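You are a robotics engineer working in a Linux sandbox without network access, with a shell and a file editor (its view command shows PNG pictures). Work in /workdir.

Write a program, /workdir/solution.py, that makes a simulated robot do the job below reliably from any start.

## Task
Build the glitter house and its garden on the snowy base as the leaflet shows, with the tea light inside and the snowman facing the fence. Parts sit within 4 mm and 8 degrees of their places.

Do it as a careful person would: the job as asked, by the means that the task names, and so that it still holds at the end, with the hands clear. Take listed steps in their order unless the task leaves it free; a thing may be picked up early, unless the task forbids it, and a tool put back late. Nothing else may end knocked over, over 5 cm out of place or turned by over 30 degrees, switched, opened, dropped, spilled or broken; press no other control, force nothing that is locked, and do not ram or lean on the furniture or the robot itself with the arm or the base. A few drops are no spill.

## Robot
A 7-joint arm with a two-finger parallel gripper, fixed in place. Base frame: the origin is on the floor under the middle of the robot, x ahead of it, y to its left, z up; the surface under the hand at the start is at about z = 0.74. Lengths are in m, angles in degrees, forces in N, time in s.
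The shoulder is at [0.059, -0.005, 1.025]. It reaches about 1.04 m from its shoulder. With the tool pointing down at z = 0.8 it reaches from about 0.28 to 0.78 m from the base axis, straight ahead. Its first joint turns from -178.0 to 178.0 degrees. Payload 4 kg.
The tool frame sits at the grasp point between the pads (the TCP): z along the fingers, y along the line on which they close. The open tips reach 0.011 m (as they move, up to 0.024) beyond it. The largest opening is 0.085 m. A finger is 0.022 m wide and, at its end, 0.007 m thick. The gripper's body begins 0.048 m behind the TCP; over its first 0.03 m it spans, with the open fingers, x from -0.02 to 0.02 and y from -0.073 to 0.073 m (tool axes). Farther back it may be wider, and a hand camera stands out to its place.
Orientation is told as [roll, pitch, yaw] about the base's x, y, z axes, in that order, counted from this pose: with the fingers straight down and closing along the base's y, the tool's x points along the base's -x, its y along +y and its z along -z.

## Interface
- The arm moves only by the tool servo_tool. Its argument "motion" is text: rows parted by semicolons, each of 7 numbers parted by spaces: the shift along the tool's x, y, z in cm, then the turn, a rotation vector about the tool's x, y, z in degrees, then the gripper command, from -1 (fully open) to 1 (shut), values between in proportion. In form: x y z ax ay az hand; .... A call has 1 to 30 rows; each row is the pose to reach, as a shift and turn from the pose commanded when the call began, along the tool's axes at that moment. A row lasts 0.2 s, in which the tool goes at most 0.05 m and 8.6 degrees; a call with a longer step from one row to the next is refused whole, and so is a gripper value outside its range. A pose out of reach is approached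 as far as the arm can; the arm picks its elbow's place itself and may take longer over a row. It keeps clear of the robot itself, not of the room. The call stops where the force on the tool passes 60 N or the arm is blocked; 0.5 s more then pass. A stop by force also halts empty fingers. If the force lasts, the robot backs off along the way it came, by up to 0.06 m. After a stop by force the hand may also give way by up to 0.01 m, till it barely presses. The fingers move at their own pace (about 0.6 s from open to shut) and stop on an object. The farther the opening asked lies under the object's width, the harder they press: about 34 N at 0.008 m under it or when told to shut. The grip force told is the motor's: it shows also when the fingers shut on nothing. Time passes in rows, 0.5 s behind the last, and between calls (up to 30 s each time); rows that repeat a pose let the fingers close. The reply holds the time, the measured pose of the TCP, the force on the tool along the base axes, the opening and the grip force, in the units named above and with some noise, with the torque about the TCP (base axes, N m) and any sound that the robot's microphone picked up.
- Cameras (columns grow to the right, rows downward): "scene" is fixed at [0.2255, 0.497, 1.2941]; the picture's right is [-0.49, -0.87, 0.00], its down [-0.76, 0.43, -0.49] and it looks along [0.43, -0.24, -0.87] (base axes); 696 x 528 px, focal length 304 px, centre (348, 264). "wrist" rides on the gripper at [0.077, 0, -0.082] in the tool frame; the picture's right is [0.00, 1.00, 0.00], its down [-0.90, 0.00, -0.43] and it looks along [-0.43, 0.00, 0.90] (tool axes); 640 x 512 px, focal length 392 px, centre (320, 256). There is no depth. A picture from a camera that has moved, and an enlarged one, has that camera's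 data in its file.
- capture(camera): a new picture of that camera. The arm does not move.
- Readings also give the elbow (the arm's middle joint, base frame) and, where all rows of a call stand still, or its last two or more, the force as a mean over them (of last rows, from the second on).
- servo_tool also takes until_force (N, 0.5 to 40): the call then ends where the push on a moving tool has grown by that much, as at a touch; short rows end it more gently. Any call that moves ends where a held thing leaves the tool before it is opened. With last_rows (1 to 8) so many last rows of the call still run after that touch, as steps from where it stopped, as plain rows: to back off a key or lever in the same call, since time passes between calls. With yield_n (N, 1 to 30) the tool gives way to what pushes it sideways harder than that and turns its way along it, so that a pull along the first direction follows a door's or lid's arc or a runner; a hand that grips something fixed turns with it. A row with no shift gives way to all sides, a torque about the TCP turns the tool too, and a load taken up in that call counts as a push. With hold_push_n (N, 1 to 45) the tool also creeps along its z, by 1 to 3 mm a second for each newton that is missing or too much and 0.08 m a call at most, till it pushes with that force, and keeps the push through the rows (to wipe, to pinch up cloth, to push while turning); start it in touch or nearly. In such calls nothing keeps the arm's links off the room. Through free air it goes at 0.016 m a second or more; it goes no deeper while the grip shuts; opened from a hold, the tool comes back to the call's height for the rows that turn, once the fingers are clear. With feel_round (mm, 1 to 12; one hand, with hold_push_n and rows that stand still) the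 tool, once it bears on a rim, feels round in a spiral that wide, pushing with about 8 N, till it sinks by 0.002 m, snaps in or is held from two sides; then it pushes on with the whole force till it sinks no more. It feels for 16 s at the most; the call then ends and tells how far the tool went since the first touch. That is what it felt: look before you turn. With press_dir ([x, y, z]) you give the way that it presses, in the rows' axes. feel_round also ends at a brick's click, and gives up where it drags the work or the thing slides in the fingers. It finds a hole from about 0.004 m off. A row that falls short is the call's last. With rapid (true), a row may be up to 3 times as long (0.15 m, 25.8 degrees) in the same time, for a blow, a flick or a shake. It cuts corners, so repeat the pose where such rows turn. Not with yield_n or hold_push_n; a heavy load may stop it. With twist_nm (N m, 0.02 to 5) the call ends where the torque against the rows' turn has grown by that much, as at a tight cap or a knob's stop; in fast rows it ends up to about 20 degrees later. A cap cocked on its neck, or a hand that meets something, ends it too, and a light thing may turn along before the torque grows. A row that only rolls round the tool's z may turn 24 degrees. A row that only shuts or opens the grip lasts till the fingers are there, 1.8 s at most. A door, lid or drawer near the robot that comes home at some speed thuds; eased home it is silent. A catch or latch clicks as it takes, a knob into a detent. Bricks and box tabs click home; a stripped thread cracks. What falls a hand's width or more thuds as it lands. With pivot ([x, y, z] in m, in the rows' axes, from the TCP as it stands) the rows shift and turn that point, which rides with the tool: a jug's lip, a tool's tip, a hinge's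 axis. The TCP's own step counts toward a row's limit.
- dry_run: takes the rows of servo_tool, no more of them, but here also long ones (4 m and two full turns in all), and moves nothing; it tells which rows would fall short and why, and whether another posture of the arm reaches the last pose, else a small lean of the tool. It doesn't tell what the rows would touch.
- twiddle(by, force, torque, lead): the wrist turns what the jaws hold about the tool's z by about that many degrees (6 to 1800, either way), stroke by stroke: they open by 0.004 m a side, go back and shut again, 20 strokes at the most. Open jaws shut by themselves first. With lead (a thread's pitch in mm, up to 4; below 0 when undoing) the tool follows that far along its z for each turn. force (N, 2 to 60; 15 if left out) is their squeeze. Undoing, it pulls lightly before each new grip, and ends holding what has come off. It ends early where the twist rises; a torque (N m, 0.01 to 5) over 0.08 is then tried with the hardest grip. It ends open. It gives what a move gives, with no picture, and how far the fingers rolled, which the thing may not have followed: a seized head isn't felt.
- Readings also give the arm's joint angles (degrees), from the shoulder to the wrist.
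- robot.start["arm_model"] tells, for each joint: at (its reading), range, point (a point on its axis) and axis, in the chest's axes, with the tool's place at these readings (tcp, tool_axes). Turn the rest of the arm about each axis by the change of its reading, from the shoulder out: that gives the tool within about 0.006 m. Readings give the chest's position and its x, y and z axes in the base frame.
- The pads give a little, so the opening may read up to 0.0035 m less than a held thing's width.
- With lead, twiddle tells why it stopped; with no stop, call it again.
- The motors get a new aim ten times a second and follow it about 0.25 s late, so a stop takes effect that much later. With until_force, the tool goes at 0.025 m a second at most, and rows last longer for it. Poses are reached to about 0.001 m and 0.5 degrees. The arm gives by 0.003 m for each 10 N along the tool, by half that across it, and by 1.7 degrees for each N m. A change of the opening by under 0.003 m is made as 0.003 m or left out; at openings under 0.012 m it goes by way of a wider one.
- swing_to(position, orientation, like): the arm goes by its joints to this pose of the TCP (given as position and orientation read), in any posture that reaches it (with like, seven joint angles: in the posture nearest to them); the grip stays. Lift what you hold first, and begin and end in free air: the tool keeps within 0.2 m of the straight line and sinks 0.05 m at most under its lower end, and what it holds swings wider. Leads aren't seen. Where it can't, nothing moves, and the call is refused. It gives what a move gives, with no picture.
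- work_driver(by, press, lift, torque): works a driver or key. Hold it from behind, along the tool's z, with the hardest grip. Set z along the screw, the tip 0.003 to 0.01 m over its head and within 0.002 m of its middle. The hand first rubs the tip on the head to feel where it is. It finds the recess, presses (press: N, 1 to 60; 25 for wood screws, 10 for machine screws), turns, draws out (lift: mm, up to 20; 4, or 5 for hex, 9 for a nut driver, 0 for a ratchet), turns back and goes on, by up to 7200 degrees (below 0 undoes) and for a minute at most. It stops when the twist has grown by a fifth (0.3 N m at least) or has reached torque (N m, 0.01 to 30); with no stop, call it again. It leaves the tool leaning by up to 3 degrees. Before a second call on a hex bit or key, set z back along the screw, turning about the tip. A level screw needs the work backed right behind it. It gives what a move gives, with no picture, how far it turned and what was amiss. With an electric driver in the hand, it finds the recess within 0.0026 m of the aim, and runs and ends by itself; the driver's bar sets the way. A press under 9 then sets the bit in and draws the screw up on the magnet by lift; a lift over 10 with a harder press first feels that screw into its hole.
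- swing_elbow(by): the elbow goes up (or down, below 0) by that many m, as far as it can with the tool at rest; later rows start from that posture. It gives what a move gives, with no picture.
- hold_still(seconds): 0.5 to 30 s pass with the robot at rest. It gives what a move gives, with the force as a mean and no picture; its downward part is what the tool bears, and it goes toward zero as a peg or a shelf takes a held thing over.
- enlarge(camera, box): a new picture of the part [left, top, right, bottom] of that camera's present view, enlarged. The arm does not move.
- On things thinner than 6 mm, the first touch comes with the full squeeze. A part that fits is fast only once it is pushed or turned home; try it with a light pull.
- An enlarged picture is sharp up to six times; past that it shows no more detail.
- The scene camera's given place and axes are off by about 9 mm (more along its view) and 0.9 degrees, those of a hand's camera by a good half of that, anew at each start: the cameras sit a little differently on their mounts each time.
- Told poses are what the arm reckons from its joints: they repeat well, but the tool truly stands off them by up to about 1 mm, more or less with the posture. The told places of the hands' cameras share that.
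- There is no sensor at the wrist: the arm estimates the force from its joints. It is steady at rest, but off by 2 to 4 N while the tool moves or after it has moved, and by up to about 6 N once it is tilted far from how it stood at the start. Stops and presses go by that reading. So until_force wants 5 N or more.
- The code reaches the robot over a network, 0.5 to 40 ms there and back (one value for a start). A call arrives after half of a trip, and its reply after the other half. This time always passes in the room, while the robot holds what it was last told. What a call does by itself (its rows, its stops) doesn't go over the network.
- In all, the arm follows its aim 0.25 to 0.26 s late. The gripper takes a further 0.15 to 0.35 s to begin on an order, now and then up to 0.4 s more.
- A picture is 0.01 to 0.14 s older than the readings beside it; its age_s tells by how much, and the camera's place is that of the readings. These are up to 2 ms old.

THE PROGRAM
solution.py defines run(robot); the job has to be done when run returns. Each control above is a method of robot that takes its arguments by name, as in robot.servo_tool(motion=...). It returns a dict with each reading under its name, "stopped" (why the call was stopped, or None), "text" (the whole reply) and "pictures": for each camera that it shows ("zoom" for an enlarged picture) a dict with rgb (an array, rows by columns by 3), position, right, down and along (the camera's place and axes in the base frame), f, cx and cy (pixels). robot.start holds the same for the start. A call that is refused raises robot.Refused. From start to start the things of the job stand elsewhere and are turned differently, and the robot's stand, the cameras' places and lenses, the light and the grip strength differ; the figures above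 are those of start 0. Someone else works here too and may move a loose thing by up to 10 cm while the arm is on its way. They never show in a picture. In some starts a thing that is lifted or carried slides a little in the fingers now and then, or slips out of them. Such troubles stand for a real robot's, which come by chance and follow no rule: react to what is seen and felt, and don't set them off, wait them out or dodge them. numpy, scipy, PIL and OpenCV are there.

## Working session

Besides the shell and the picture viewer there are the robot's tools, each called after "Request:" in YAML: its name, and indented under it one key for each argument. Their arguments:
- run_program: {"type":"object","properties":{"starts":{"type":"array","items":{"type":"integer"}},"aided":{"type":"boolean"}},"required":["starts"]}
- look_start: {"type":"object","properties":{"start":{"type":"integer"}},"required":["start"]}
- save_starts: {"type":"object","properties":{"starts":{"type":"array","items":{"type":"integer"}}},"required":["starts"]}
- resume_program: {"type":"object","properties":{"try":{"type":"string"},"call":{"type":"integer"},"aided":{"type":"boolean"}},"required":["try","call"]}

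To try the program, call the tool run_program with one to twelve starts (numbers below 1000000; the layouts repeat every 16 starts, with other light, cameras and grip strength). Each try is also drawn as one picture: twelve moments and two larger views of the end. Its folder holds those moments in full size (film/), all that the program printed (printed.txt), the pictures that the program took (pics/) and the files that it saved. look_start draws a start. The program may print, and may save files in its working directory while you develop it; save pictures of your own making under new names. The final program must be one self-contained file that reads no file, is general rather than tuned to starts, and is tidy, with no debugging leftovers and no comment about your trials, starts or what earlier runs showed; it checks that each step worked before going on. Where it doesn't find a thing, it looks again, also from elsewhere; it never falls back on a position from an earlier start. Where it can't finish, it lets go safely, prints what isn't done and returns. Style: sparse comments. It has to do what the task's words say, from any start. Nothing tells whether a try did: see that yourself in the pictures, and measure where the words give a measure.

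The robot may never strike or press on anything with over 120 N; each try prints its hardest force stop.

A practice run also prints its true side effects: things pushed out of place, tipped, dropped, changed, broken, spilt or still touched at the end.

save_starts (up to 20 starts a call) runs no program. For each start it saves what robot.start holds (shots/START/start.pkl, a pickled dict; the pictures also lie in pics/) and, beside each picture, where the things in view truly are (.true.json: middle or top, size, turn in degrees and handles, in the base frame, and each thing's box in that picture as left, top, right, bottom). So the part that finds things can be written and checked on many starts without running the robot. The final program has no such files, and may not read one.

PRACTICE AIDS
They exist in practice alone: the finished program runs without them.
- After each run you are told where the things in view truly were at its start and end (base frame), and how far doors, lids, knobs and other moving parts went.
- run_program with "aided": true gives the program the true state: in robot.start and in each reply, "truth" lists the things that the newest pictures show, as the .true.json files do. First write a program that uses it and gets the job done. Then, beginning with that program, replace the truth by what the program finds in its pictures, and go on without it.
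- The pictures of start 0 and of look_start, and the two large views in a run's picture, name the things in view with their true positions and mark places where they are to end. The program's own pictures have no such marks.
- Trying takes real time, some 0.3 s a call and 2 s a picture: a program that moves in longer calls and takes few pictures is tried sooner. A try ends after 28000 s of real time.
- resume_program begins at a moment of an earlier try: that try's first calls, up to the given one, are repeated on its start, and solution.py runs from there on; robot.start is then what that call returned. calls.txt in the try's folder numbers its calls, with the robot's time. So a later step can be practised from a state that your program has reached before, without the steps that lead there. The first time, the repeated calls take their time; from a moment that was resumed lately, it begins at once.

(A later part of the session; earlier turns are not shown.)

```bash
cd /workdir; cat src/c_eyes.py src/d_match.py
```

```text
# ---------------------------------------------------------------- pictures

def passing(rays, centre, radius):
    """Which rays from the origin pass through a sphere."""
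    return (rays @ centre) ** 2 > centre @ centre - radius ** 2


def cast(eye, rays, things):
    """What each ray meets first: its distance, the thing's index (-1 for none) and its colour."""
    depth, owner = np.full(len(rays), np.inf), np.full(len(rays), -1)
    colour = np.full(len(rays), 'table', 'U12')
    for k, thing in enumerate(things):
        frame = thing.pose
        start, along = apply(inverse(frame), eye), rays @ frame[:3, :3]
        near = np.flatnonzero(passing(along, thing.shape.middle - start, thing.shape.radius))
        for piece in thing.shape.pieces if len(near) else ():
            some = near[passing(along[near], piece.centre - start, piece.radius)]
            if not len(some):
                continue
            rate = along[some] @ piece.planes[:, :3].T + 1e-12
            reach = -(piece.planes[:, :3] @ start + piece.planes[:, 3]) / rate
            enter = np.where(rate < 0, reach, 0).max(1)
            hit = (enter < np.where(rate > 0, reach, np.inf).min(1)) & (enter < depth[some])
            depth[some[hit]], owner[some[hit]], colour[some[hit]] = enter[hit], k, piece.colour
    return depth, owner, colour


class Camera:
    """What is learnt about a camera: how it sits on its mount, and its colour balance."""

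    def __init__(self):
        self.mount, self.gain = np.eye(4), np.ones(3, np.float32)


class View:
    def __init__(self, picture, camera, tool=None, opening=None):
        self.camera, self.hand = camera, [] if tool is None else [Thing('hand', hand_shape(opening), tool)]
        self.rgb = np.asarray(picture['rgb'], np.float32)
        self.f, self.centre = picture['f'], np.array([picture['cx'], picture['cy']]) - 0.5
        axes = np.c_[picture['right'], picture['down'], picture['along']]
        self.told = pose(picture['position'], Rotation.from_matrix(axes).as_matrix())
        self.refresh()

    @cached_property
    def tints(self):
        return tint(cv2.GaussianBlur(self.rgb, None, 0.7), self.camera.gain)

    def place(self, mount):
        self.frame = self.told @ mount
        self.eye = self.frame[:3, 3]

    def refresh(self):
        self.place(self.camera.mount)
        self.free = np.ones(self.rgb.shape[:2], np.float32)
        self.free = self.without(self.hand)

    def without(self, things, margin=0):
        """The mask of the pixels that neither the hand nor these things cover."""
        free = self.free.copy()
        for thing in things:
            for piece in thing.shape.pieces:
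                corners = apply(thing.pose, piece.corners)
                corners = corners[(corners - self.eye) @ self.frame[:3, 2] > 0.01]
                if len(corners) > 2:
                    cv2.fillConvexPoly(free, cv2.convexHull(self.project(corners).round().astype(np.int32)), 0)
        return cv2.erode(free, np.ones((2 * margin + 1,) * 2))

    def project(self, points):
        x, y, z = self.frame[:3, :3].T @ (points - self.eye).reshape(-1, 3).T
        scale = self.f / np.maximum(z, 1e-3)
        return np.c_[x * scale + self.centre[0], y * scale + self.centre[1]].reshape(*points.shape[:-1], 2)

    def rays(self, pixels):
        return unit(np.c_[(pixels - self.centre) / self.f, np.ones(len(pixels))]) @ self.frame[:3, :3].T

    def on_level(self, pixels, z):
        rays = self.rays(pixels)
        return self.eye + rays * (z - self.eye[2]) / np.minimum(rays[:, 2:], -1e-6)

    def whiteness(self):
        rgb = self.rgb * self.camera.gain
        return np.minimum(rgb[..., 2], 1.05 * rgb[..., 0])


def sample(image, pixels):
    """The image at the given pixels; 0 outside it."""
    flat = pixels.reshape(-1, 2).astype(np.float32)
    rows = np.resize(flat, (len(flat) // 2048 + 1, 2048, 2)) if len(flat) > 2048 else np.r_[flat, flat[:0]][None]
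    values = cv2.remap(image, rows, None, cv2.INTER_LINEAR) if len(flat) else image[:1, :0]
    return values.reshape(-1, *image.shape[2:])[:len(flat)].reshape(pixels.shape[:-1] + image.shape[2:])


# ---------------------------------------------------------------- the base

def spot_base(view, level, around, half):
    """Likely poses of the base in a picture, best first, each with its likeness."""
    cell, size = 2.5 * MM, 61
    places = grid(around, half, cell)
    side = round(len(places) ** 0.5)
    pixels = view.project(np.c_[places, np.full(len(places), level + BOARD)])
    plan, seen = (sample(image, pixels).reshape(side, side) for image in (view.whiteness(), view.free))
    plan = np.log(np.where(seen > 0.99, plan, np.median(plan[seen > 0.99])) + 20)
    flat = np.c_[grid((0, 0), size * cell, cell), np.zeros((2 * size + 1) ** 2)]
    best, yaws = np.zeros(plan.shape), np.zeros(plan.shape)
    snow = np.zeros((2 * size + 1,) * 2, np.float32)
    snow.flat[:] = (abs(flat[:, 0]) < 0.112) & (abs(flat[:, 1]) < 0.076)
    inside = cv2.dilate(snow, np.ones((11, 11)))
    for _, outline in base_marks():
        cv2.fillConvexPoly(snow, (16 * (outline * MM / cell + size)).astype(np.int32), 0.2, cv2.LINE_8, 4)
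    snow = cv2.GaussianBlur(snow, None, 1)
    plan = cv2.copyMakeBorder(plan, size, size, size, size, cv2.BORDER_CONSTANT, value=float(np.median(plan)))
    for yaw in range(0, 360, 5):
        warp = cv2.getRotationMatrix2D((size, size), -yaw, 1)
        pattern, mask = (cv2.warpAffine(image, warp, snow.shape) for image in (snow, inside))
        pattern = (pattern - np.average(pattern, weights=mask)) * mask
        mean, square = (cv2.matchTemplate(image, mask / mask.sum(), cv2.TM_CCORR) for image in (plan, plan ** 2))
        match = cv2.matchTemplate(plan, pattern, cv2.TM_CCORR)
        match /= np.sqrt((square - mean ** 2 + 0.01) * (pattern ** 2).sum() * mask.sum())
        best, yaws = np.maximum(best, match), np.where(match > best, yaw, yaws)
    peaks = np.flatnonzero(best == ndimage.maximum_filter(best, 41))
    return [(spin(yaws.flat[k], (*places[k], level)), best.flat[k]) for k in peaks[np.argsort(-best.flat[peaks])[:3]]]


def snow_borders(view, frame, reach, others):
    """Where the snow ends, near each of the base's edge points; also which of them are in sight."""
    points, normals = apply(frame, BASE_EDGES[0]), BASE_EDGES[1] @ frame[:3, :3].T
    out, aside = np.linspace(-reach, reach, 41), np.linspace(-1.3 * MM, 1.3 * MM, 5)
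    pixels = view.project(points[:, None, None] + out[:, None, None] * normals[:, None, None]
                          + aside[:, None] * np.cross(normals, Z)[:, None, None])
    in_sight = sample(view.without(others, 2), pixels).min((1, 2)) > 0.99
    profile = sample(view.whiteness(), pixels).mean(2)
    level = np.percentile(profile[:, :16], 60, axis=1) + 1e-3
    white = np.clip((profile / level[:, None] - 0.62) / 0.36, 0, 1)
    last = np.cumsum(white - 0.5, 1).argmax(1)
    found = in_sight & (last > 2) & (last < 38)
    if found.any():
        found &= level > 0.5 * np.median(level[found])
    before, after = (white[np.arange(len(last)), np.minimum(last + k, 40)] for k in (0, 1))
    offset = out[last] + np.clip((before - 0.5) / np.maximum(before - after, 1e-3), 0, 1) * reach / 20
    return view.project(points + offset[:, None] * normals), found, in_sight


def fit_base(views, frame, reaches, others=(), calibrate=False):
    """Fits the base's pose, and the hand camera's mount if asked; returns it with the share of edges that agree."""
    camera, start = views[0].camera, frame
    rim = (abs(BASE_EDGES[0][:, :2]) > (0.11, 0.0755)).any(1)
    play = np.array([10 * MM, 10 * MM, 3] + [MM, 4 * MM, 4 * MM, 10 * MM, 0.5, 0.5, 0.5] * calibrate)
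    x = np.zeros(len(play))
    if calibrate:
        start = shifted(frame, (TABLE_GUESS - frame[2, 3]) * Z)
        x[3:] = np.r_[frame[2, 3] - TABLE_GUESS, camera.mount[:3, 3], rotvec(camera.mount[:3, :3])] / play[3:]

    def unpack(x):
        x = x * play
        moved = start @ spin(x[2], (x[0], x[1], x[3] if calibrate else 0))
        return moved, pose(x[4:7], turn(x[7:], 1)) if calibrate else camera.mount

    def misses(x):
        moved, mount = unpack(x)
        out = []
        for view, (pixels, found, _) in zip(views, borders):
            view.place(mount)
            places = apply(inverse(moved), view.on_level(pixels[found], moved[2, 3] + BOARD))
            out.append(((places - BASE_EDGES[0][found]) * BASE_EDGES[1][found]).sum(1) / MM)
        return np.concatenate(out)

    for reach in reaches:
        borders = [snow_borders(view, frame, reach * MM, others) for view in views]
        for _, found, _ in borders:
            found &= rim | (reach <= 5)
        for widen in (4, 2, 1, 1, 1):
            miss = misses(x)
            slopes = np.transpose([100 * (misses(x + 0.01 * e) - miss) for e in np.eye(len(x))])
            weights = 1 / (1 + (miss / (widen * reach / 10)) ** 2)
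            x -= np.linalg.solve(slopes.T * weights @ slopes + np.eye(len(x)), slopes.T * weights @ miss + x)
        frame, camera.mount = unpack(x)
        miss = misses(x)
    pixel = np.mean([norm(view.eye - frame[:3, 3]) / view.f / MM for view in views])
    return frame, (abs(miss) < 0.3 + 0.7 * pixel).sum() / max(sum(in_sight.sum() for _, _, in_sight in borders), 25)


# ---------------------------------------------------------------- matching models to pictures

TABLE_RGB = np.array([80, 110, 85], np.float32)
# Log of red over green, of blue over green and of brightness, with the table at TABLE_RGB; then the spreads.
TINTS = {
    'table': (-.30, -.24, 4.45, .025, .025, .35), 'snow': (-.125, -.105, 4.9, .03, .03, .35),
    'hole': (-.19, -.02, 4.2, .03, .03, .4), 'path': (.06, -.29, 4.65, .03, .03, .3),
    'paper': (-.095, -.16, 4.8, .02, .02, .35), 'cream': (-.07, -.22, 5.0, .03, .03, .25),
    'shade': (-.16, -.28, 4.3, .05, .04, .35), 'grey': (-.15, -.17, 4.3, .035, .04, .3),
    'black': (-.12, -.07, 3.2, .06, .07, .35), 'pink': (.18, -.15, 4.38, .07, .06, .35),
    'red': (.85, -.05, 3.9, .18, .08, .45), 'orange': (.24, -.88, 4.35, .08, .15, .3),
    'carrot': (.42, -.55, 4.15, .15, .18, .35), 'yellow': (.08, -.82, 4.3, .07, .2, .3),
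    'gold': (.01, -.58, 4.35, .04, .08, .25), 'wood': (.07, -.42, 4.3, .05, .045, .4),
    'brown': (.35, -.57, 3.45, .08, .09, .4), 'trunk': (.02, -.48, 3.45, .09, .07, .35),
    'green': (-.63, -.49, 3.95, .08, .06, .3), 'dark green': (-.58, -.44, 3.45, .1, .07, .3),
    'blue': (-.41, .15, 4.3, .07, .06, .3)}
PALE = ('snow', 'paper', 'cream', 'shade', 'grey')


def tint(rgb, gain):
    """The three logs as in TINTS, and how far the pixel is blown out."""
    logs = np.log(rgb * gain + 6) @ np.float32([[1, 0, 1 / 3], [-1, -1, 1 / 3], [0, 1, 1 / 3]])
    blown = np.clip((rgb[..., 1] - 245) / 8, 0, 1) * np.clip((rgb[..., 0] + rgb[..., 2] - 450) / 30, 0, 1)
    return np.concatenate([logs, blown[..., None]], -1)


def likeness(tints, colour, slack=1.0):
    """How well tints match a colour, or each row of them its own colour."""
    names = np.reshape(colour, (-1, 1) if np.ndim(colour) else ())
    values = np.float32([TINTS[name] for name in names.flat]).reshape(*names.shape, 6)
    off = np.square((tints[..., :3] - values[..., :3]) / values[..., 3:]) @ np.full(3, 1 / 9 / slack ** 2, np.float32)
    return np.maximum(1 / (1 + off ** 2), tints[..., 3] * np.isin(names, PALE))


def colour_at(view, colour, pixels):
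    return likeness(sample(view.tints, pixels), colour)


def balance(views):
    """Sets the camera's gains by the green of the table."""
    rgb = np.vstack([cv2.blur(view.rgb, (5, 5))[::4, ::4].reshape(-1, 3) for view in views])
    green = (rgb[:, 1] > 1.1 * rgb[:, 0]) & (rgb[:, 1] > 1.03 * rgb[:, 2]) & (rgb[:, 1] > 40)
    if green.any():
        views[0].camera.gain = TABLE_RGB / np.median(rgb[green], axis=0)


def outline(view, thing, others):
    """Visible border points of a thing's pieces: places on it, outward normals in the picture, colours."""
    points, normals, colours = [np.zeros((0, 3))], [np.zeros((0, 2))], []
    for piece in thing.shape.pieces:
        corners = apply(thing.pose, piece.corners)
        if ((corners - view.eye) @ view.frame[:3, 2]).min() < 0.02:
            continue
        pixels = view.project(corners)
        ring = cv2.convexHull(pixels.astype(np.float32), returnPoints=False)[:, 0]
        sides = pixels[np.roll(ring, -1)] - pixels[ring]
        ends = np.cumsum(norm(sides))
        at = np.arange(1, ends[-1], max(2.5, ends[-1] / 300))
        k = np.searchsorted(ends, at)
        back = ((ends[k] - at) / norm(sides[k]))[:, None]
        points.append(piece.corners[ring[k]] * back + piece.corners[np.roll(ring, -1)[k]] * (1 - back))
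        normals.append(unit(sides[k, ::-1] * (1, -1)))
        colours += [piece.colour] * len(at)
    points, normals, colours = np.vstack(points), np.vstack(normals), np.array(colours, 'U12')
    places = apply(thing.pose, points)
    pixels = view.project(places)
    keep = (abs(pixels - view.centre) < view.centre - 5).all(1)
    points, normals, colours, places, pixels = (a[keep] for a in (points, normals, colours, places, pixels))
    scene = [thing] + [other for other in others if other is not thing] + view.hand
    _, owner, inside = cast(view.eye, view.rays(pixels - 1.5 * normals), scene)
    depth, _, outside = cast(view.eye, view.rays(pixels + 1.5 * normals), scene)
    clear = cast(view.eye, view.rays(pixels), scene)[0] > norm(places - view.eye) - 1.5 * MM
    keep = clear & (owner == 0) & (inside == colours) & (outside != colours) & (depth > norm(places - view.eye) - 4 * MM)
    return points[keep], normals[keep], colours[keep]


def find_borders(view, pixels, normals, colours, reach):
    """How far along each normal the given colour really ends, and how sure that is."""
    steps = np.arange(-reach - 4, reach + 5)
    aside = np.array([-1, 0, 1])[:, None] * normals[:, None, None, ::-1] * (1, -1)
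    line = sample(view.rgb, pixels[:, None, None] + steps[:, None, None] * normals[:, None, None] + aside)
    line = line.mean(2)
    pairs = (line[:, 1:] + line[:, :-1]) / 2
    inner, outer = pairs[:, 1:-6], pairs[:, 6:-1]
    within, beyond = tint(inner, view.camera.gain), tint(outer, view.camera.gain)
    contrast = norm((within - beyond)[..., :3] / (0.12, 0.12, 0.45))
    sure = likeness(within, colours, 1.3) * (1 - 0.7 * likeness(beyond, colours)) * contrast ** 2 / (1 + contrast ** 2)
    best = (sure * (1 + 0.05 * contrast) * (1 - 0.4 * (steps[4:-4] / reach) ** 2)).argmax(1)
    rows = np.arange(len(best))
    way = inner[rows, best] - outer[rows, best]
    weighed = way - 0.7 * way.mean(1, keepdims=True)
    near = line[rows[:, None], best[:, None] + np.arange(2, 7)] - outer[rows, best, None]
    share = np.clip((near * weighed[:, None]).sum(2) / ((way * weighed).sum(1, keepdims=True) + 1e-6), 0, 1)
    return steps[best + 4] + share.sum(1) - 2.5, sure[rows, best]


def fit(thing, views, others, play, reaches, about=None):
    """Moves the thing onto its borders in the pictures; returns the share of them that agree.

    `play` is how far it may be off along and about the axes of `about`, in mm and degrees.
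    """
    start, about = thing.pose, pose(thing.middle) if about is None else about
    play, x = np.r_[play, 0.5], np.zeros(7)

    def placed(x):
        return about @ pose(x[:3] * play[:3] * MM, turn(x[3:6] * play[3:6], 1)) @ inverse(about) @ start

    for reach in reaches:
        slopes, misses, weights, scales = [], [], [], []
        for view in views:
            points, normals, colours = outline(view, thing, others)
            if len(points) < 8:
                continue
            pixel = np.median(norm(apply(thing.pose, points) - view.eye)) / view.f / MM
            pixels = view.project(apply(thing.pose, points))
            offsets, sure = find_borders(view, pixels, normals, colours, int(max(reach / pixel, 3)))
            moved = [view.project(apply(placed(x + 0.01 * e), points)) for e in np.eye(7)[:6]]
            slopes.append(np.c_[(100 * (moved - pixels) * normals).sum(2).T, np.full(len(sure), play[6])])
            misses.append(offsets - x[6] * play[6])
            weights.append(sure * 25 / (len(sure) + 50) / (0.4 ** 2 + (0.25 / pixel) ** 2))
            scales.append(np.c_[np.full(len(sure), max(reach / pixel / 3, 0.8)), sure, np.full(len(sure), pixel)])
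        if not slopes:
            return 0.0
        slopes, misses, weights, (scale, sure, pixel) = np.vstack(slopes), np.hstack(misses), np.hstack(weights), np.vstack(scales).T
        change = np.zeros(7)
        for widen in (3, 2, 1, 1, 1):
            w = weights / (1 + ((misses - slopes @ change) / (widen * scale)) ** 2)
            change = np.linalg.solve(slopes.T * w @ slopes + np.eye(7), slopes.T * w @ misses - x)
        x += change
        thing.put(placed(x), thing.holder)
    return np.sum((sure > 0.25) & (abs(misses - slopes @ change) < 0.9 + 0.4 / pixel)) / (len(sure) + 6)


def showing(thing, views, others):
    """How much of the thing's surface has the colours it should, and how much should be visible."""
    scene, shape, total, count = [other for other in others if other is not thing], thing.shape, 0, 0
    places, normals = apply(thing.pose, shape.skin), shape.normals @ thing.pose[:3, :3].T
    for view in views:
        pixels, rays = view.project(places), unit(places - view.eye)
        facing = -(rays * normals).sum(1) * (abs(pixels - view.centre) < view.centre).all(1)
        front = np.flatnonzero(facing > 0.1)
        depth = cast(view.eye, rays[front], [thing] + scene + view.hand)[0]
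        front = front[depth > norm(places[front] - view.eye) - 0.5 * MM]
        for colour in set(shape.colours[front]):
            some = front[shape.colours[front] == colour]
            total += facing[some] @ colour_at(view, colour, pixels[some, None] + circle(1, 4)).max(1)
        count += facing[front].sum()
    return total, count


def agreement(thing, views, others):
    total, count = showing(thing, views, others)
    return total / (count + 3)


def explained(shape, frames, view, others):
    """For each pose of a shape, the area of the picture that has its colours rather than those behind it."""
    corners = view.project(np.vstack([apply(frame, shape.corners) for frame in frames]))
    (left, top), (right, bottom) = np.maximum(corners.min(0), 0), np.minimum(corners.max(0), 2 * view.centre)
    pixels = np.mgrid[left:max(right, left + 1):2, top:max(bottom, top + 1):2].reshape(2, -1).T
    rays, tints = view.rays(pixels), sample(view.tints, pixels)

    def seen(things):
        depth, _, colours = cast(view.eye, rays, things)
        return depth, sum(likeness(tints, colour) * (colours == colour) for colour in set(colours))

    nearest, behind = seen(others + view.hand)
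    toll = 0.15 * np.clip((tints[:, 2] - 3.6) / 0.4, 0, 1) + 0.4 * behind
    return np.array([(alike * (1 - behind) - (1 - alike) * toll)[depth < nearest].sum()
                     for depth, alike in (seen([Thing('', shape, frame)]) for frame in frames)])


def scatter(shape, colour, count):
    """Indices of surface points of one colour, each as far as can be from those before it."""
    indices = np.flatnonzero(shape.colours == colour)
    points = np.c_[shape.skin, shape.normals * shape.radius / 4][indices]
    chosen, distance = [], np.full(len(points), np.inf)
    for _ in range(int(count * (len(points) / len(shape.skin)) ** 0.5) + 1):
        chosen.append(distance.argmax())
        distance = np.minimum(distance, norm(points - points[chosen[-1]]))
    return indices[chosen]


def hunt(shape, views, masks, places, attitudes, peaks, turns):
    """The likeliest poses of a shape: so many `turns` of the `attitudes` at each of so many `peaks` of `places`."""
    colours = np.unique(shape.colours)
    chosen = [scatter(shape, colour, 70) for colour in colours]
    maps, nearby = [], np.zeros((len(places), 2))
    for view, mask in zip(views, masks):
        size = shape.radius * view.f / max(view.eye[2] - places[0, 2], 0.1) / 2
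        wide, narrow = (int(1.8 * size) | 1,) * 2, (int(size) | 1,) * 2
        tints, mask = view.tints[::2, ::2], np.ascontiguousarray(mask[::2, ::2])
        images = [likeness(tints, colour) * mask for colour in colours]
        standing_out = [image - mask * 0.8 * cv2.blur(image, wide) / (cv2.blur(mask, wide) + 0.01) for image in images]
        bare = (0.05 + 0.3 * likeness(tints, 'table')) * mask
        maps.append([cv2.blur(np.dstack([image - bare, mask]), (2, 2)) for image in standing_out])
        nearby += sample(cv2.blur(np.dstack([np.max(images, axis=0), mask]), narrow),
                         view.project(places + apply(attitudes[0], shape.middle)) / 2)

    def scores(attitude, places, thin=1):
        total = np.zeros((len(places), 2))
        for view, images in zip(views, maps):
            middles = places + apply(attitude, shape.middle)
            near = np.flatnonzero((abs(view.project(middles) - view.centre) < view.centre + 3e3 * shape.radius).all(1))
            rays = unit(middles[near] - view.eye) @ attitude[:3, :3]
            for some, image in zip(chosen, images):
                some = some[:len(some) // thin + 1]
                facing = np.maximum(-rays @ shape.normals[some].T, 0)
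                pixels = view.project(places[near, None] + apply(attitude, shape.skin[some])) / 2 + 0.5
                total[near] += thin * (facing[:, None] @ sample(image, pixels))[:, 0]
        return total[:, 0] / (total[:, 1] + 12 + (shape.radius / 0.03) ** 3)

    count = np.clip(len(places) // 3, 1500, 3_000_000 // len(attitudes))
    places = places[np.argsort(-nearby[:, 0] / (nearby[:, 1] + 0.3))[:count]]
    rough = np.max([scores(attitude, places, 3) for attitude in attitudes[::3]], axis=0)
    rots, found = np.array(attitudes)[:, :3, :3], []
    while len(found) < peaks * turns and rough.max() > -np.inf:
        distance = norm(places - places[rough.argmax()])
        rough[distance < np.clip(0.6 * shape.radius, 0.015, 0.03)] = -np.inf
        close = places[np.argsort(distance)[:45]]
        table = np.array([scores(attitude, close) for attitude in attitudes])
        for _ in range(turns):
            k, at = np.unravel_index(table.argmax(), table.shape)
            found.append((table[k, at], shifted(attitudes[k], close[at])))
            table[(rots * rots[k]).sum((1, 2)) > 1 + 2 * np.cos(np.radians(35))] = -np.inf
    return [frame for score, frame in sorted(found, key=lambda pair: -pair[0])[:peaks * turns // 2] if score > 0]


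def resting(shape, rests):
    """A shape on a level top in all turns of these rests, with its middle over the origin."""
    folds = shape.folds if rests is UPRIGHT else 1
    rots = [turn(Z, yaw) @ rest for rest in rests for yaw in np.arange(0, 360 / folds, 15 if shape.radius < 0.1 else 4)]
    return [pose((*-(rot @ shape.middle)[:2], -(shape.corners @ rot[2]).min()), rot) for rot in rots]


def tumbled(shape):
    """A shape in any attitude, with its middle at the origin."""
    spread = 80 if shape.folds < 24 else 200
    tilts = np.degrees(np.arccos(np.linspace(1, -1, spread)))
    rots = [turn(Z, 137.5 * k) @ turn(X, tilt) @ turn(Z, yaw - 137.5 * k)
            for k, tilt in enumerate(tilts) for yaw in np.arange(0, 360 / shape.folds, 22.5)]
    return [pose(-rot @ shape.middle, rot) for rot in rots]
```

```bash
cd /workdir; cat src/e_bench.py src/f_plan.py
```

```text
# ---------------------------------------------------------------- what stands where

class Relief:
    """The heights over the table in 1 mm cells, widened by each of several margins."""
    MARGINS = (1.5, 4, 8, 14)
    SIZE = 1300

    def __init__(self, bench, things, floor):
        self.corner = bench.corner
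        boards, others = np.zeros((self.SIZE,) * 2, np.float32), np.maximum(bench.clutter, np.float32(floor))
        for thing in things:
            flat = thing.name in ('base', 'rack')
            for piece in thing.shape.pieces[:1] if flat else thing.shape.pieces:
                self.draw(boards if flat else others, piece, thing.pose)
        self.maps, done = [], 0
        for margin in self.MARGINS:
            for k in range(done, int(margin)):
                kernel = cv2.getStructuringElement(cv2.MORPH_CROSS if k % 2 else cv2.MORPH_RECT, (3, 3))
                boards, others = cv2.dilate(boards, kernel), cv2.dilate(others, kernel)
            done = int(margin)
            self.maps.append(np.maximum(np.maximum(boards, 0) + 0.4 * MM, (others + margin * MM) * (others > 0)))

    def cells(self, points):
        return np.clip(((points[:, :2] - self.corner[:2]) / MM).astype(int), 0, self.SIZE - 1)

    def draw(self, heights, piece, frame):
        cells = self.cells(apply(frame, piece.corners))
        patch = tuple(slice(a, b + 1) for a, b in zip(cells.min(0), cells.max(0)))
        normals = piece.planes[:, :3] @ frame[:3, :3].T + 1e-9 * Z
        offsets = piece.planes[:, 3] + normals @ (self.corner - frame[:3, 3])
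        z = -((np.mgrid[patch].transpose(1, 2, 0) + 0.5) * MM @ normals[:, :2].T + offsets) / normals[:, 2]
        top, bottom = z[..., normals[:, 2] > 0].min(2), z[..., normals[:, 2] < 0].max(2)
        heights[patch] = np.maximum(heights[patch], np.where(top > bottom, top, 0))

    def rises(self, points):
        """How far the points must go up to be clear by each of the margins, the widest first."""
        cells = self.cells(points) @ (self.SIZE, 1)
        return ((heights.take(cells) - points[:, 2]).max() + self.corner[2] for heights in self.maps[::-1])

    def rise(self, points):
        return next(self.rises(points))

    def crowding(self, points):
        """A cost that grows as the points come nearer to things."""
        return next((cost for cost, rise in zip((0, 0.4, 1.5, 5), self.rises(points)) if rise <= 0), np.inf)


class Bench:
    """The table and all that is known to stand on it."""
    GOOD = 0.42  # least product of fitting borders and fitting colours

    def __init__(self, base):
        self.base, self.rack, self.leaflet = Thing('base', BASE, base), None, None
        self.parts = [Thing(name, SHAPES[name], None) for name, _, _ in STEPS]
        self.lost = set(self.parts)
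        self.seats = {part: [Spot(twin, self.base, side=side) for twin in part.shape.twins(seat_of(name, socket))]
                      for part, (name, socket, side) in zip(self.parts, STEPS)}
        self.corner = base[:3, 3] - Relief.SIZE * MM / 2 * (X + Y)
        self.clutter = np.zeros((Relief.SIZE,) * 2, np.float32)
        self.top = None

    @property
    def level(self):
        return self.base.pose[2, 3]

    def things(self, but=()):
        known = [self.base, self.rack, self.leaflet] + [part for part in self.parts if part not in self.lost]
        return [thing for thing in known if thing is not None and thing not in but]

    def relief(self, but=(), over=None):
        """With `over`, all is taken to be as high as what stands on that thing, for it may have been moved."""
        self.corner[2] = self.level
        tops = [thing.cloud[:, 2].max() for thing in self.things(but) if thing.holder is over is not None]
        return Relief(self, self.things(but), max(tops, default=self.level) - self.level)

    def buried(self, thing):
        """Whether a thing would reach into the table, or into the base beside its sockets."""
        points = apply(inverse(self.base.pose), thing.cloud)
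        top = [piece.contains(np.c_[points[:, :2], np.full(len(points), BOARD - MM / 2)]) for piece in BASE.pieces]
        floor = top[0] * (BOARD - DEPTH * np.any(top[2:], axis=0))
        return np.mean(points[:, 2] < floor - 4 * MM) > 0.04

    def places(self, around=None, half=0.65, step=4 * MM, beyond=0.0):
        """Points on the table top, or on the base or rack where these cover it."""
        points = grid(self.base.pose[:2, 3] if around is None else around, half, step)
        points = points[(points @ self.top[:, :2].T + self.top[:, 2]).max(1) < beyond]
        points = np.c_[points, np.full(len(points), self.level)]
        for thing in filter(None, (self.base, self.rack)):
            over = abs(apply(inverse(thing.pose), points))[:, :2] < thing.shape.corners.max(0)[:2]
            points[over.all(1), 2] = self.level + BOARD
        return points

    def map_top(self, views):
        """Outlines the table by its green."""
        points = grid(self.base.pose[:2, 3], 0.65, 5 * MM)
        points, side = np.c_[points, np.full(len(points), self.level)], round(len(points) ** 0.5)
        green = np.max([colour_at(view, 'table', view.project(points)) for view in views], axis=0)
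        green = ndimage.binary_opening(green.reshape(side, side) > 0.6, iterations=3).ravel()
        self.top = ConvexHull(np.vstack([points[green], self.base.cloud])[:, :2]).equations

    def map_clutter(self, views):
        """Marks the room that no picture shows to be free, where unknown things stand."""
        masks = []
        for view in views:
            strange = (likeness(view.tints, 'table') < 0.1) * view.without(self.things(), 4)
            strange = cv2.morphologyEx(strange.astype(np.float32), cv2.MORPH_OPEN, np.ones((3, 3)))
            masks.append(np.dstack([strange, (1 - strange) * view.without([], 6)]))
        places = self.places(step=3 * MM, beyond=-8 * MM)
        cells = np.clip(((places - self.corner)[:, :2] / MM).astype(int), 0, Relief.SIZE - 1)
        self.clutter[:] = 0
        for height in np.arange(5, 120, 10) * MM:
            strange, free = sum(sample(mask, view.project(places + height * Z)) for view, mask in zip(views, masks)).T
            filled = (strange > 0.9) & (free < 0.1)
            places, cells = places[filled], cells[filled]
            self.clutter[tuple(cells.T)] = height + 5 * MM
        self.clutter = cv2.erode(cv2.dilate(self.clutter, np.ones((15, 15))), np.ones((13, 13)))

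    def match(self, thing, views, play, reaches=(5, 3, 2, 1.5), but=()):
        others = self.things(but)
        play = np.multiply(play, (1, 1, 1, 1, 1, thing.shape.folds < 24 or thing.tilt > 20))
        return fit(thing, views, others, play, reaches) * agreement(thing, views, others)

    def confirm(self, thing, views, play, least=GOOD):
        """Corrects a thing's pose if it is seen about where it was."""
        before = thing.local
        seen = self.match(thing, views, play) >= least
        if not seen:
            thing.local = before
        return seen

    def best(self, thing, views, guesses, play, reaches, but=()):
        """The best match that comes of any guess, and its pose."""
        best, frame = 0, None
        for guess in guesses:
            trial = Thing(thing.name, thing.shape, guess)
            likely = self.match(trial, views, play, reaches, but=[thing, *but])
            if likely > best and not self.buried(trial):
                best, frame = likely, trial.pose
            if best > 0.75:
                break
        return best, frame

    def find_leaflet(self, views):
        """Finds the leaflet that leans back behind the base; without it, it counts as clutter."""
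        page = LEAFLET.skin[LEAFLET.normals[:, 2] > 0.5][::12]
        maps = [cv2.blur((likeness(view.tints, 'paper') - likeness(view.tints, 'table') - 0.15) * view.free, (9, 9))
                for view in views]

        def cover(rot, places):
            points = places[:, None] + page @ rot.T
            return sum(sample(image, view.project(points)).sum(1) for view, image in zip(views, maps))

        middle = self.base.pose[:3, 3]
        places, guesses = np.insert(grid(middle, 0.36, 0.018), 2, self.level, axis=1), []
        for yaw in np.degrees(np.arctan2(-middle[0], middle[1])) + np.arange(-60, 61, 4):
            scores = cover(turn(Z, yaw), places)
            guesses.append((scores.max(), spin(yaw, places[scores.argmax()])))
        trials = [Thing('leaflet', LEAFLET, guess) for _, guess in sorted(guesses, key=lambda pair: -pair[0])[:3]]
        trials = [trial for trial in trials if fit(trial, views, [], (30, 30, 0, 0, 0, 5), (30, 14, 8, 5, 3)) > 0.3]
        self.leaflet = max(trials, key=lambda trial: cover(trial.pose[:3, :3], trial.pose[None, :3, 3]), default=None)

    def racked(self):
        return [part for part in self.parts if part.holder is self.rack is not None and part not in self.lost]

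    def find_rack(self, views, places=None):
        """Finds the rack together with its panels: among `places`, or else where it was."""
        if self.rack is None:
            load = list(zip(RACKED, RACK_SLOTS))
        else:
            load = [(part.name, part.local) for part in self.racked()]
        shape = Shape(RACK.pieces + [Piece(piece.colour, apply(slot, piece.corners) / MM)
                                     for name, slot in load for piece in SHAPES[name].pieces], spacing=5)
        but = [self.rack] + self.racked()
        if places is None:
            guesses, reaches = [self.rack.pose], (5, 3, 2)
        else:
            masks = [view.without(self.things(but)) for view in views]
            places = np.c_[places[:, :2], np.full(len(places), self.level)]
            guesses, reaches = hunt(shape, views, masks, places, resting(shape, UPRIGHT), 4, 2), (10, 6, 4, 3)
        likely, frame = self.best(Thing('rack', shape, None), views, guesses, (8, 8, 0, 0, 0, 4), reaches, but)
        if likely < self.GOOD:
            return False
        if self.rack is None:
            self.rack = Thing('rack', RACK, frame)
            for name, slot in load[::-1]:
                part = next(part for part in self.parts if part.name == name and part in self.lost)
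                part.put(frame @ slot, self.rack)
                self.lost.remove(part)
        self.rack.put(frame)
        return True

    def track_rack(self, views):
        if self.rack is None:
            return self.find_rack(views, self.places(step=0.01))
        return self.find_rack(views) or self.find_rack(views, self.places(self.rack.middle, 0.15, 0.01))

    def sockets(self, part):
        """A part's seats and, for a panel, the other empty slots of the rack and the base."""
        slots = []
        if part.shape.panel:
            slots = [(slot, self.rack, 2) for slot in RACK_SLOTS if self.rack]
            slots += [(self.seats[other][0].local, self.base, 3) for other in self.parts if other.shape.panel]
        spots = [Spot(slot @ spin(yaw), holder, cost) for slot, holder, cost in slots for yaw in (0, 180)]
        taken = [other.pose[:3, 3] for other in self.things([part, self.base, self.rack])]
        return self.seats[part] + [spot for spot in spots if all(norm(spot.pose[:3, 3] - at) > 0.015 for at in taken)]

    def lodge(self, part):
        """Ties a part to the socket in which it stands, if any."""
        part.put(part.pose)
        for spot in self.sockets(part):
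            if part.at(spot.pose):
                part.put(min(part.shape.twins(spot.pose), key=lambda twin: gap(twin, part.pose)[1]), spot.holder)
                break

    def seated(self, part):
        distance, degrees = part.off(self.seats[part][0].pose) if part not in self.lost else (np.inf, np.inf)
        return part.holder is self.base and distance < MM and degrees < 1

    def guesses(self, part, views, places):
        """Poses to try, with the play of their fit: in a socket, standing, lying, and leaning on something."""
        shape, others = part.shape, self.things([part])
        sockets = [spot.pose for spot in self.sockets(part)[::shape.folds if shape.folds == 24 else 1]]
        yield ([frame for frame in sockets if agreement(Thing('', shape, frame), views, others) > 0.4],
               (1, 1, 0.5, 1, 1, 1.5))
        masks = [view.without(self.things([part, self.base, self.rack]), 1) for view in views]
        standing = [] if shape.panel else hunt(shape, views, masks, places, resting(shape, UPRIGHT), 8, 1)
        yield standing, (5, 5, 0, 0, 0, 10)
        yield hunt(shape, views, masks, places, resting(shape, shape.rests()), 5, 4), (5, 5, 0.2, 0.7, 0.7, 10)
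        levels = np.arange(-6 * MM, shape.radius + 0.03, 6 * MM)
        places = (places[::2] + levels[:, None, None] * Z).reshape(-1, 3)
        yield hunt(shape, views, masks, places, tumbled(shape), 2, 10), (5, 5, 5, 12, 12, 12)

    def find(self, part, views, places, least, kinds=4):
        """Looks for a part among `places`, by so many kinds of guesses; returns how well it matches, or 0."""
        best, choice = 0, None
        for toll, (guesses, play) in zip((0, 0.02, 0.04, 0.1)[:kinds], self.guesses(part, views, places)):
            likely, frame = self.best(part, views, guesses, play, (8, 6, 4, 3, 2, 2))
            if likely * (1 - toll) > best:
                best, choice = likely * (1 - toll), frame
            if best > 0.75:
                break
        if best < least:
            return 0
        part.put(choice)
        self.lost.discard(part)
        if part.name == 'snowman':
            turn_to_nose(part, views)
        self.lodge(part)
        return best

    def moved(self, part, views):
        if showing(part, views, self.things())[1] < 100:
            return False
        trial = Thing(part.name, part.shape, part.pose)
        return self.match(trial, views, (1.5, 1.5, 3, 3, 3, 3), but=[part]) < 0.18 or not trial.at(part.pose)

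    def amiss(self, views):
        """The parts that the pictures show not to be where they were; those under the roof are left alone."""
        roof = [part.name for part in self.parts].index('roof')
        parts = self.parts[roof if self.seated(self.parts[roof]) else 0:]
        return [part for part in parts if part not in self.lost and self.moved(part, views)]

    def track_parts(self, views):
        for part in self.amiss(views):
            self.find(part, views, self.places(part.middle, 0.12), self.GOOD, kinds=3)


def turn_to_nose(snowman, views):
    """Turns the snowman's model so that its nose lies on orange; says whether the nose was seen."""
    nose = snowman.shape.pieces[-1].skin(0.7 * MM)[0]
    frames = [snowman.pose @ spin(yaw) for yaw in range(0, 360, 6)]
    scores = np.zeros(len(frames))
    for view in views:
        for k, frame in enumerate(frames):
            places = apply(frame, nose)
            seen = cast(view.eye, unit(places - view.eye), [Thing('', snowman.shape, frame)] + view.hand)[2] == 'carrot'
            red, green, blue = (sample(view.rgb, view.project(places[seen])) * view.camera.gain * (1.12, 1, 1.1)).T
            scores[k] += np.clip(np.minimum((red - green) / 15, (green - blue) / 20), 0, 1).sum() / len(nose)
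    if scores.max() > 0.15:
        snowman.put(frames[scores.argmax()], snowman.holder)
    return scores.max() > 0.15


# ---------------------------------------------------------------- choosing grips and ways

def lean_cost(tools):
    lean = np.degrees(np.arccos(np.clip(-tools[..., 2, 2], -1, 1)))
    return np.where(lean < 73, (lean / 25) ** 1.5, np.inf)


class Planner:
    def __init__(self, arm, bench):
        self.arm, self.bench = arm, bench

    def strain(self, tool, hold, relief):
        """The cost of having the hand at a pose: for its lean, reach, last joint and room."""
        arm = self.arm
        slack, inner = arm.slack(shifted(tool, 0.09 * Z)), norm((arm.wrist(tool) - arm.shoulder)[:2])
        roll, bend, winding = arm.posture(tool)
        if slack < 0.01 or inner < 0.22 or roll > 80 or not 18 < abs(bend) < 107:
            return np.inf
        cost = lean_cost(tool) + max(0.03 - slack, 0) * 40 + max(0.3 - inner, 0) * 20
        cost += max(abs(winding + 180) - 155, 0) / 40 + max(roll - 60, 0) / 30 + max(35 - bend, bend - 100, 0) / 20
        return cost + relief.crowding(hold.room(tool))

    def best_spot(self, tool, hold, spots, relief):
        """The cost of the best spot for a part that has the tool at this pose in its frame, and that spot."""
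        tools, best = np.array([spot.pose for spot in spots]).reshape(-1, 4, 4) @ tool, (np.inf, None)
        least = lean_cost(tools) + [spot.cost for spot in spots]
        for k in np.argsort(least):
            if least[k] >= best[0]:
                break
            cost = self.strain(tools[k], hold, relief) + spots[k].cost
            if cost < best[0]:
                best = (cost, spots[k])
        return best

    def grasp(self, shape, frame, spots, relief, shunned=(), placing=None):
        """The best way to take a shape from a pose to one of the spots: cost, hold, and the pose's twin for it."""
        starts, placing = [frame], {} if placing is None else placing
        if shape.folds == 24 and frame[2, 2] < 0.97:
            level = unit(np.cross(Z, frame[:3, 2]) + 1e-6 * Y)
            frame = pose(frame[:3, 3], np.c_[np.cross(level, frame[:3, 2]), level, frame[:3, 2]])
            starts = [frame @ spin(yaw) for yaw in range(-30, 31, 15)]
        elif shape.folds == 24:
            starts = shape.twins(frame)[:12]
        ways = holds(shape)
        tools = np.array(starts)[:, None] @ np.array([hold.tool for hold in ways])
        costs = [hold.cost for hold in ways] + np.where(abs(tools[..., 2, 1]) < 0.75, 10 * abs(tools[..., 2, 1]), np.inf)
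        for other in shunned:
            costs += 2 * ((tools[..., :3, :3] * other[:3, :3]).sum((-1, -2)) > 2.95)
        ends = np.array([spot.pose for spot in spots])[:, None] @ np.array([hold.tool for hold in ways])
        least = costs + lean_cost(tools) + lean_cost(ends).min(0)
        best = (np.inf, None, None)
        for j, k in zip(*np.unravel_index(np.argsort(least, None), least.shape)):
            if least[j, k] >= best[0]:
                break
            hold, cost = ways[k], costs[j, k] + self.strain(tools[j, k], ways[k], relief)
            if cost < best[0]:
                if hold not in placing:
                    placing[hold] = self.best_spot(hold.tool, hold, spots, relief)
                there, spot = placing[hold]
                if spot is not None:
                    winding = self.arm.winding(spot.pose @ hold.tool) - self.arm.winding(tools[j, k])
                    best = min(best, (cost + there + abs(winding) / 600, hold, starts[j]), key=lambda way: way[0])
        return best

    def clearings(self, part, relief, count):
        """Free places on the table, handy for the arm and near the part, each with a cost."""
        room = np.vstack([circle(radius, 24) for radius in np.linspace(0, part.shape.radius, 6)])
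        room = np.insert(room, 2, 2 * MM, axis=1)
        places = [place for place in self.bench.places(step=0.02, beyond=-0.06) if place[2] == self.bench.level]
        costs = np.array([abs(norm((place - self.arm.shoulder)[:2]) - 0.52) * 10 + norm(place - part.middle) * 3
                          + relief.crowding(place + room) + (relief.rise(place + room * (1.4, 1.4, 1)) > 0)
                          for place in places])
        for _ in range(count):
            best = costs.argmin()
            if costs[best] < np.inf:
                yield places[best], costs[best]
            costs[norm(places - places[best]) < 0.035] = np.inf

    def stands(self, part, relief):
        """Where a part can be stood up, to be gripped afresh."""
        if part.shape.panel:
            return [spot for spot in self.bench.sockets(part) if part.off(spot.pose)[0] > 3 * MM]
        return [Spot(spin(yaw, place), cost=cost) for place, cost in self.clearings(part, relief, 5)
                for yaw in range(0, 360, 30)]

    def beds(self, part, relief):
        """Where and how a part can be laid down so that it can be stood up from there."""
        stands, placing, beds = self.stands(part, relief), {}, []
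        for place, _ in self.clearings(part, relief, 3) if stands else ():
            for attitude in resting(part.shape, part.shape.rests())[::3]:
                frame = shifted(attitude, place)
                cost = self.grasp(part.shape, frame, stands, relief, placing=placing)[0]
                if cost < np.inf:
                    beds += [Spot(twin, cost=cost) for twin in part.shape.twins(frame)]
        return beds

    def destinations(self, part, relief):
        """Lists of spots for a part, the most wanted first."""
        if part.tilt < 30:
            yield self.bench.seats[part]
        yield self.stands(part, relief)
        if part.shape.folds > 1:
            yield self.bench.seats[part]
        yield self.beds(part, relief)
        as_it_lies = shifted(part.pose, -np.r_[part.middle[:2], part.cloud[:, 2].min()])
        yield [Spot(spin(yaw, place) @ as_it_lies, cost=cost) for place, cost in self.clearings(part, relief, 3)
               for yaw in range(0, 360, 45)]

    def plan(self, part, shunned):
        """The hold for a part's next move, and the spots that it may go to, the best first."""
        relief = self.bench.relief([part])
        for spots in filter(None, self.destinations(part, relief)):
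            _, hold, start = self.grasp(part.shape, part.pose, spots, relief, shunned)
            if hold is not None:
                part.put(start, part.holder)
                best = self.best_spot(hold.tool, hold, spots, relief)[1]
                return hold, sorted(spots, key=lambda spot: spot is not best)
        raise Setback('the hand has no room or reach to take it')

    def raise_clear(self, way, points, relief):
        """The least height at which a way keeps the points clear, and the way at that height."""
        height = min(way[0][2, 3], way[-1][2, 3])
        for _ in range(6):
            raised = [self.arm.within_reach(shifted(p, max(height - p[2, 3], 0) * Z), 0.008) for p in way]
            rises = [relief.rise(apply(p, points)) for p in raised]
            if max(rises) <= 0:
                return height, raised
            height = max(height, *(p[2, 3] + rise for p, rise in zip(raised, rises) if rise > 0)) + 3 * MM
        return np.inf, None

    def route(self, goal, points, relief):
        """Up, over and down to the goal as low as is clear, bending toward the robot if that is much lower."""
        arm = self.arm
        start, goal = arm.pose, arm.within_reach(goal, 0.008)
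        straight = [start] + arm.line_to(goal, 0.02)
        inward = unit((arm.shoulder - straight[len(straight) // 2][:3, 3]) * (1, 1, 0))
        bulge, routes = np.sin(np.linspace(0, np.pi, len(straight))), []
        for bend in (0, 0.08, 0.16):
            bent = [shifted(p, inward * bend * b) for p, b in zip(straight, bulge)]
            height, way = self.raise_clear(bent, points, relief)
            routes.append((height + 0.4 * bend, way))
            if height < self.bench.level + 0.2:
                break
        way = min(routes, key=lambda route: route[0])[1]
        if way is None:
            raise Setback('there is no clear way')
        return arm.line(start, way[0], 0.015) + way + way[-1:] + arm.line(way[-1], goal, 0.02)
```

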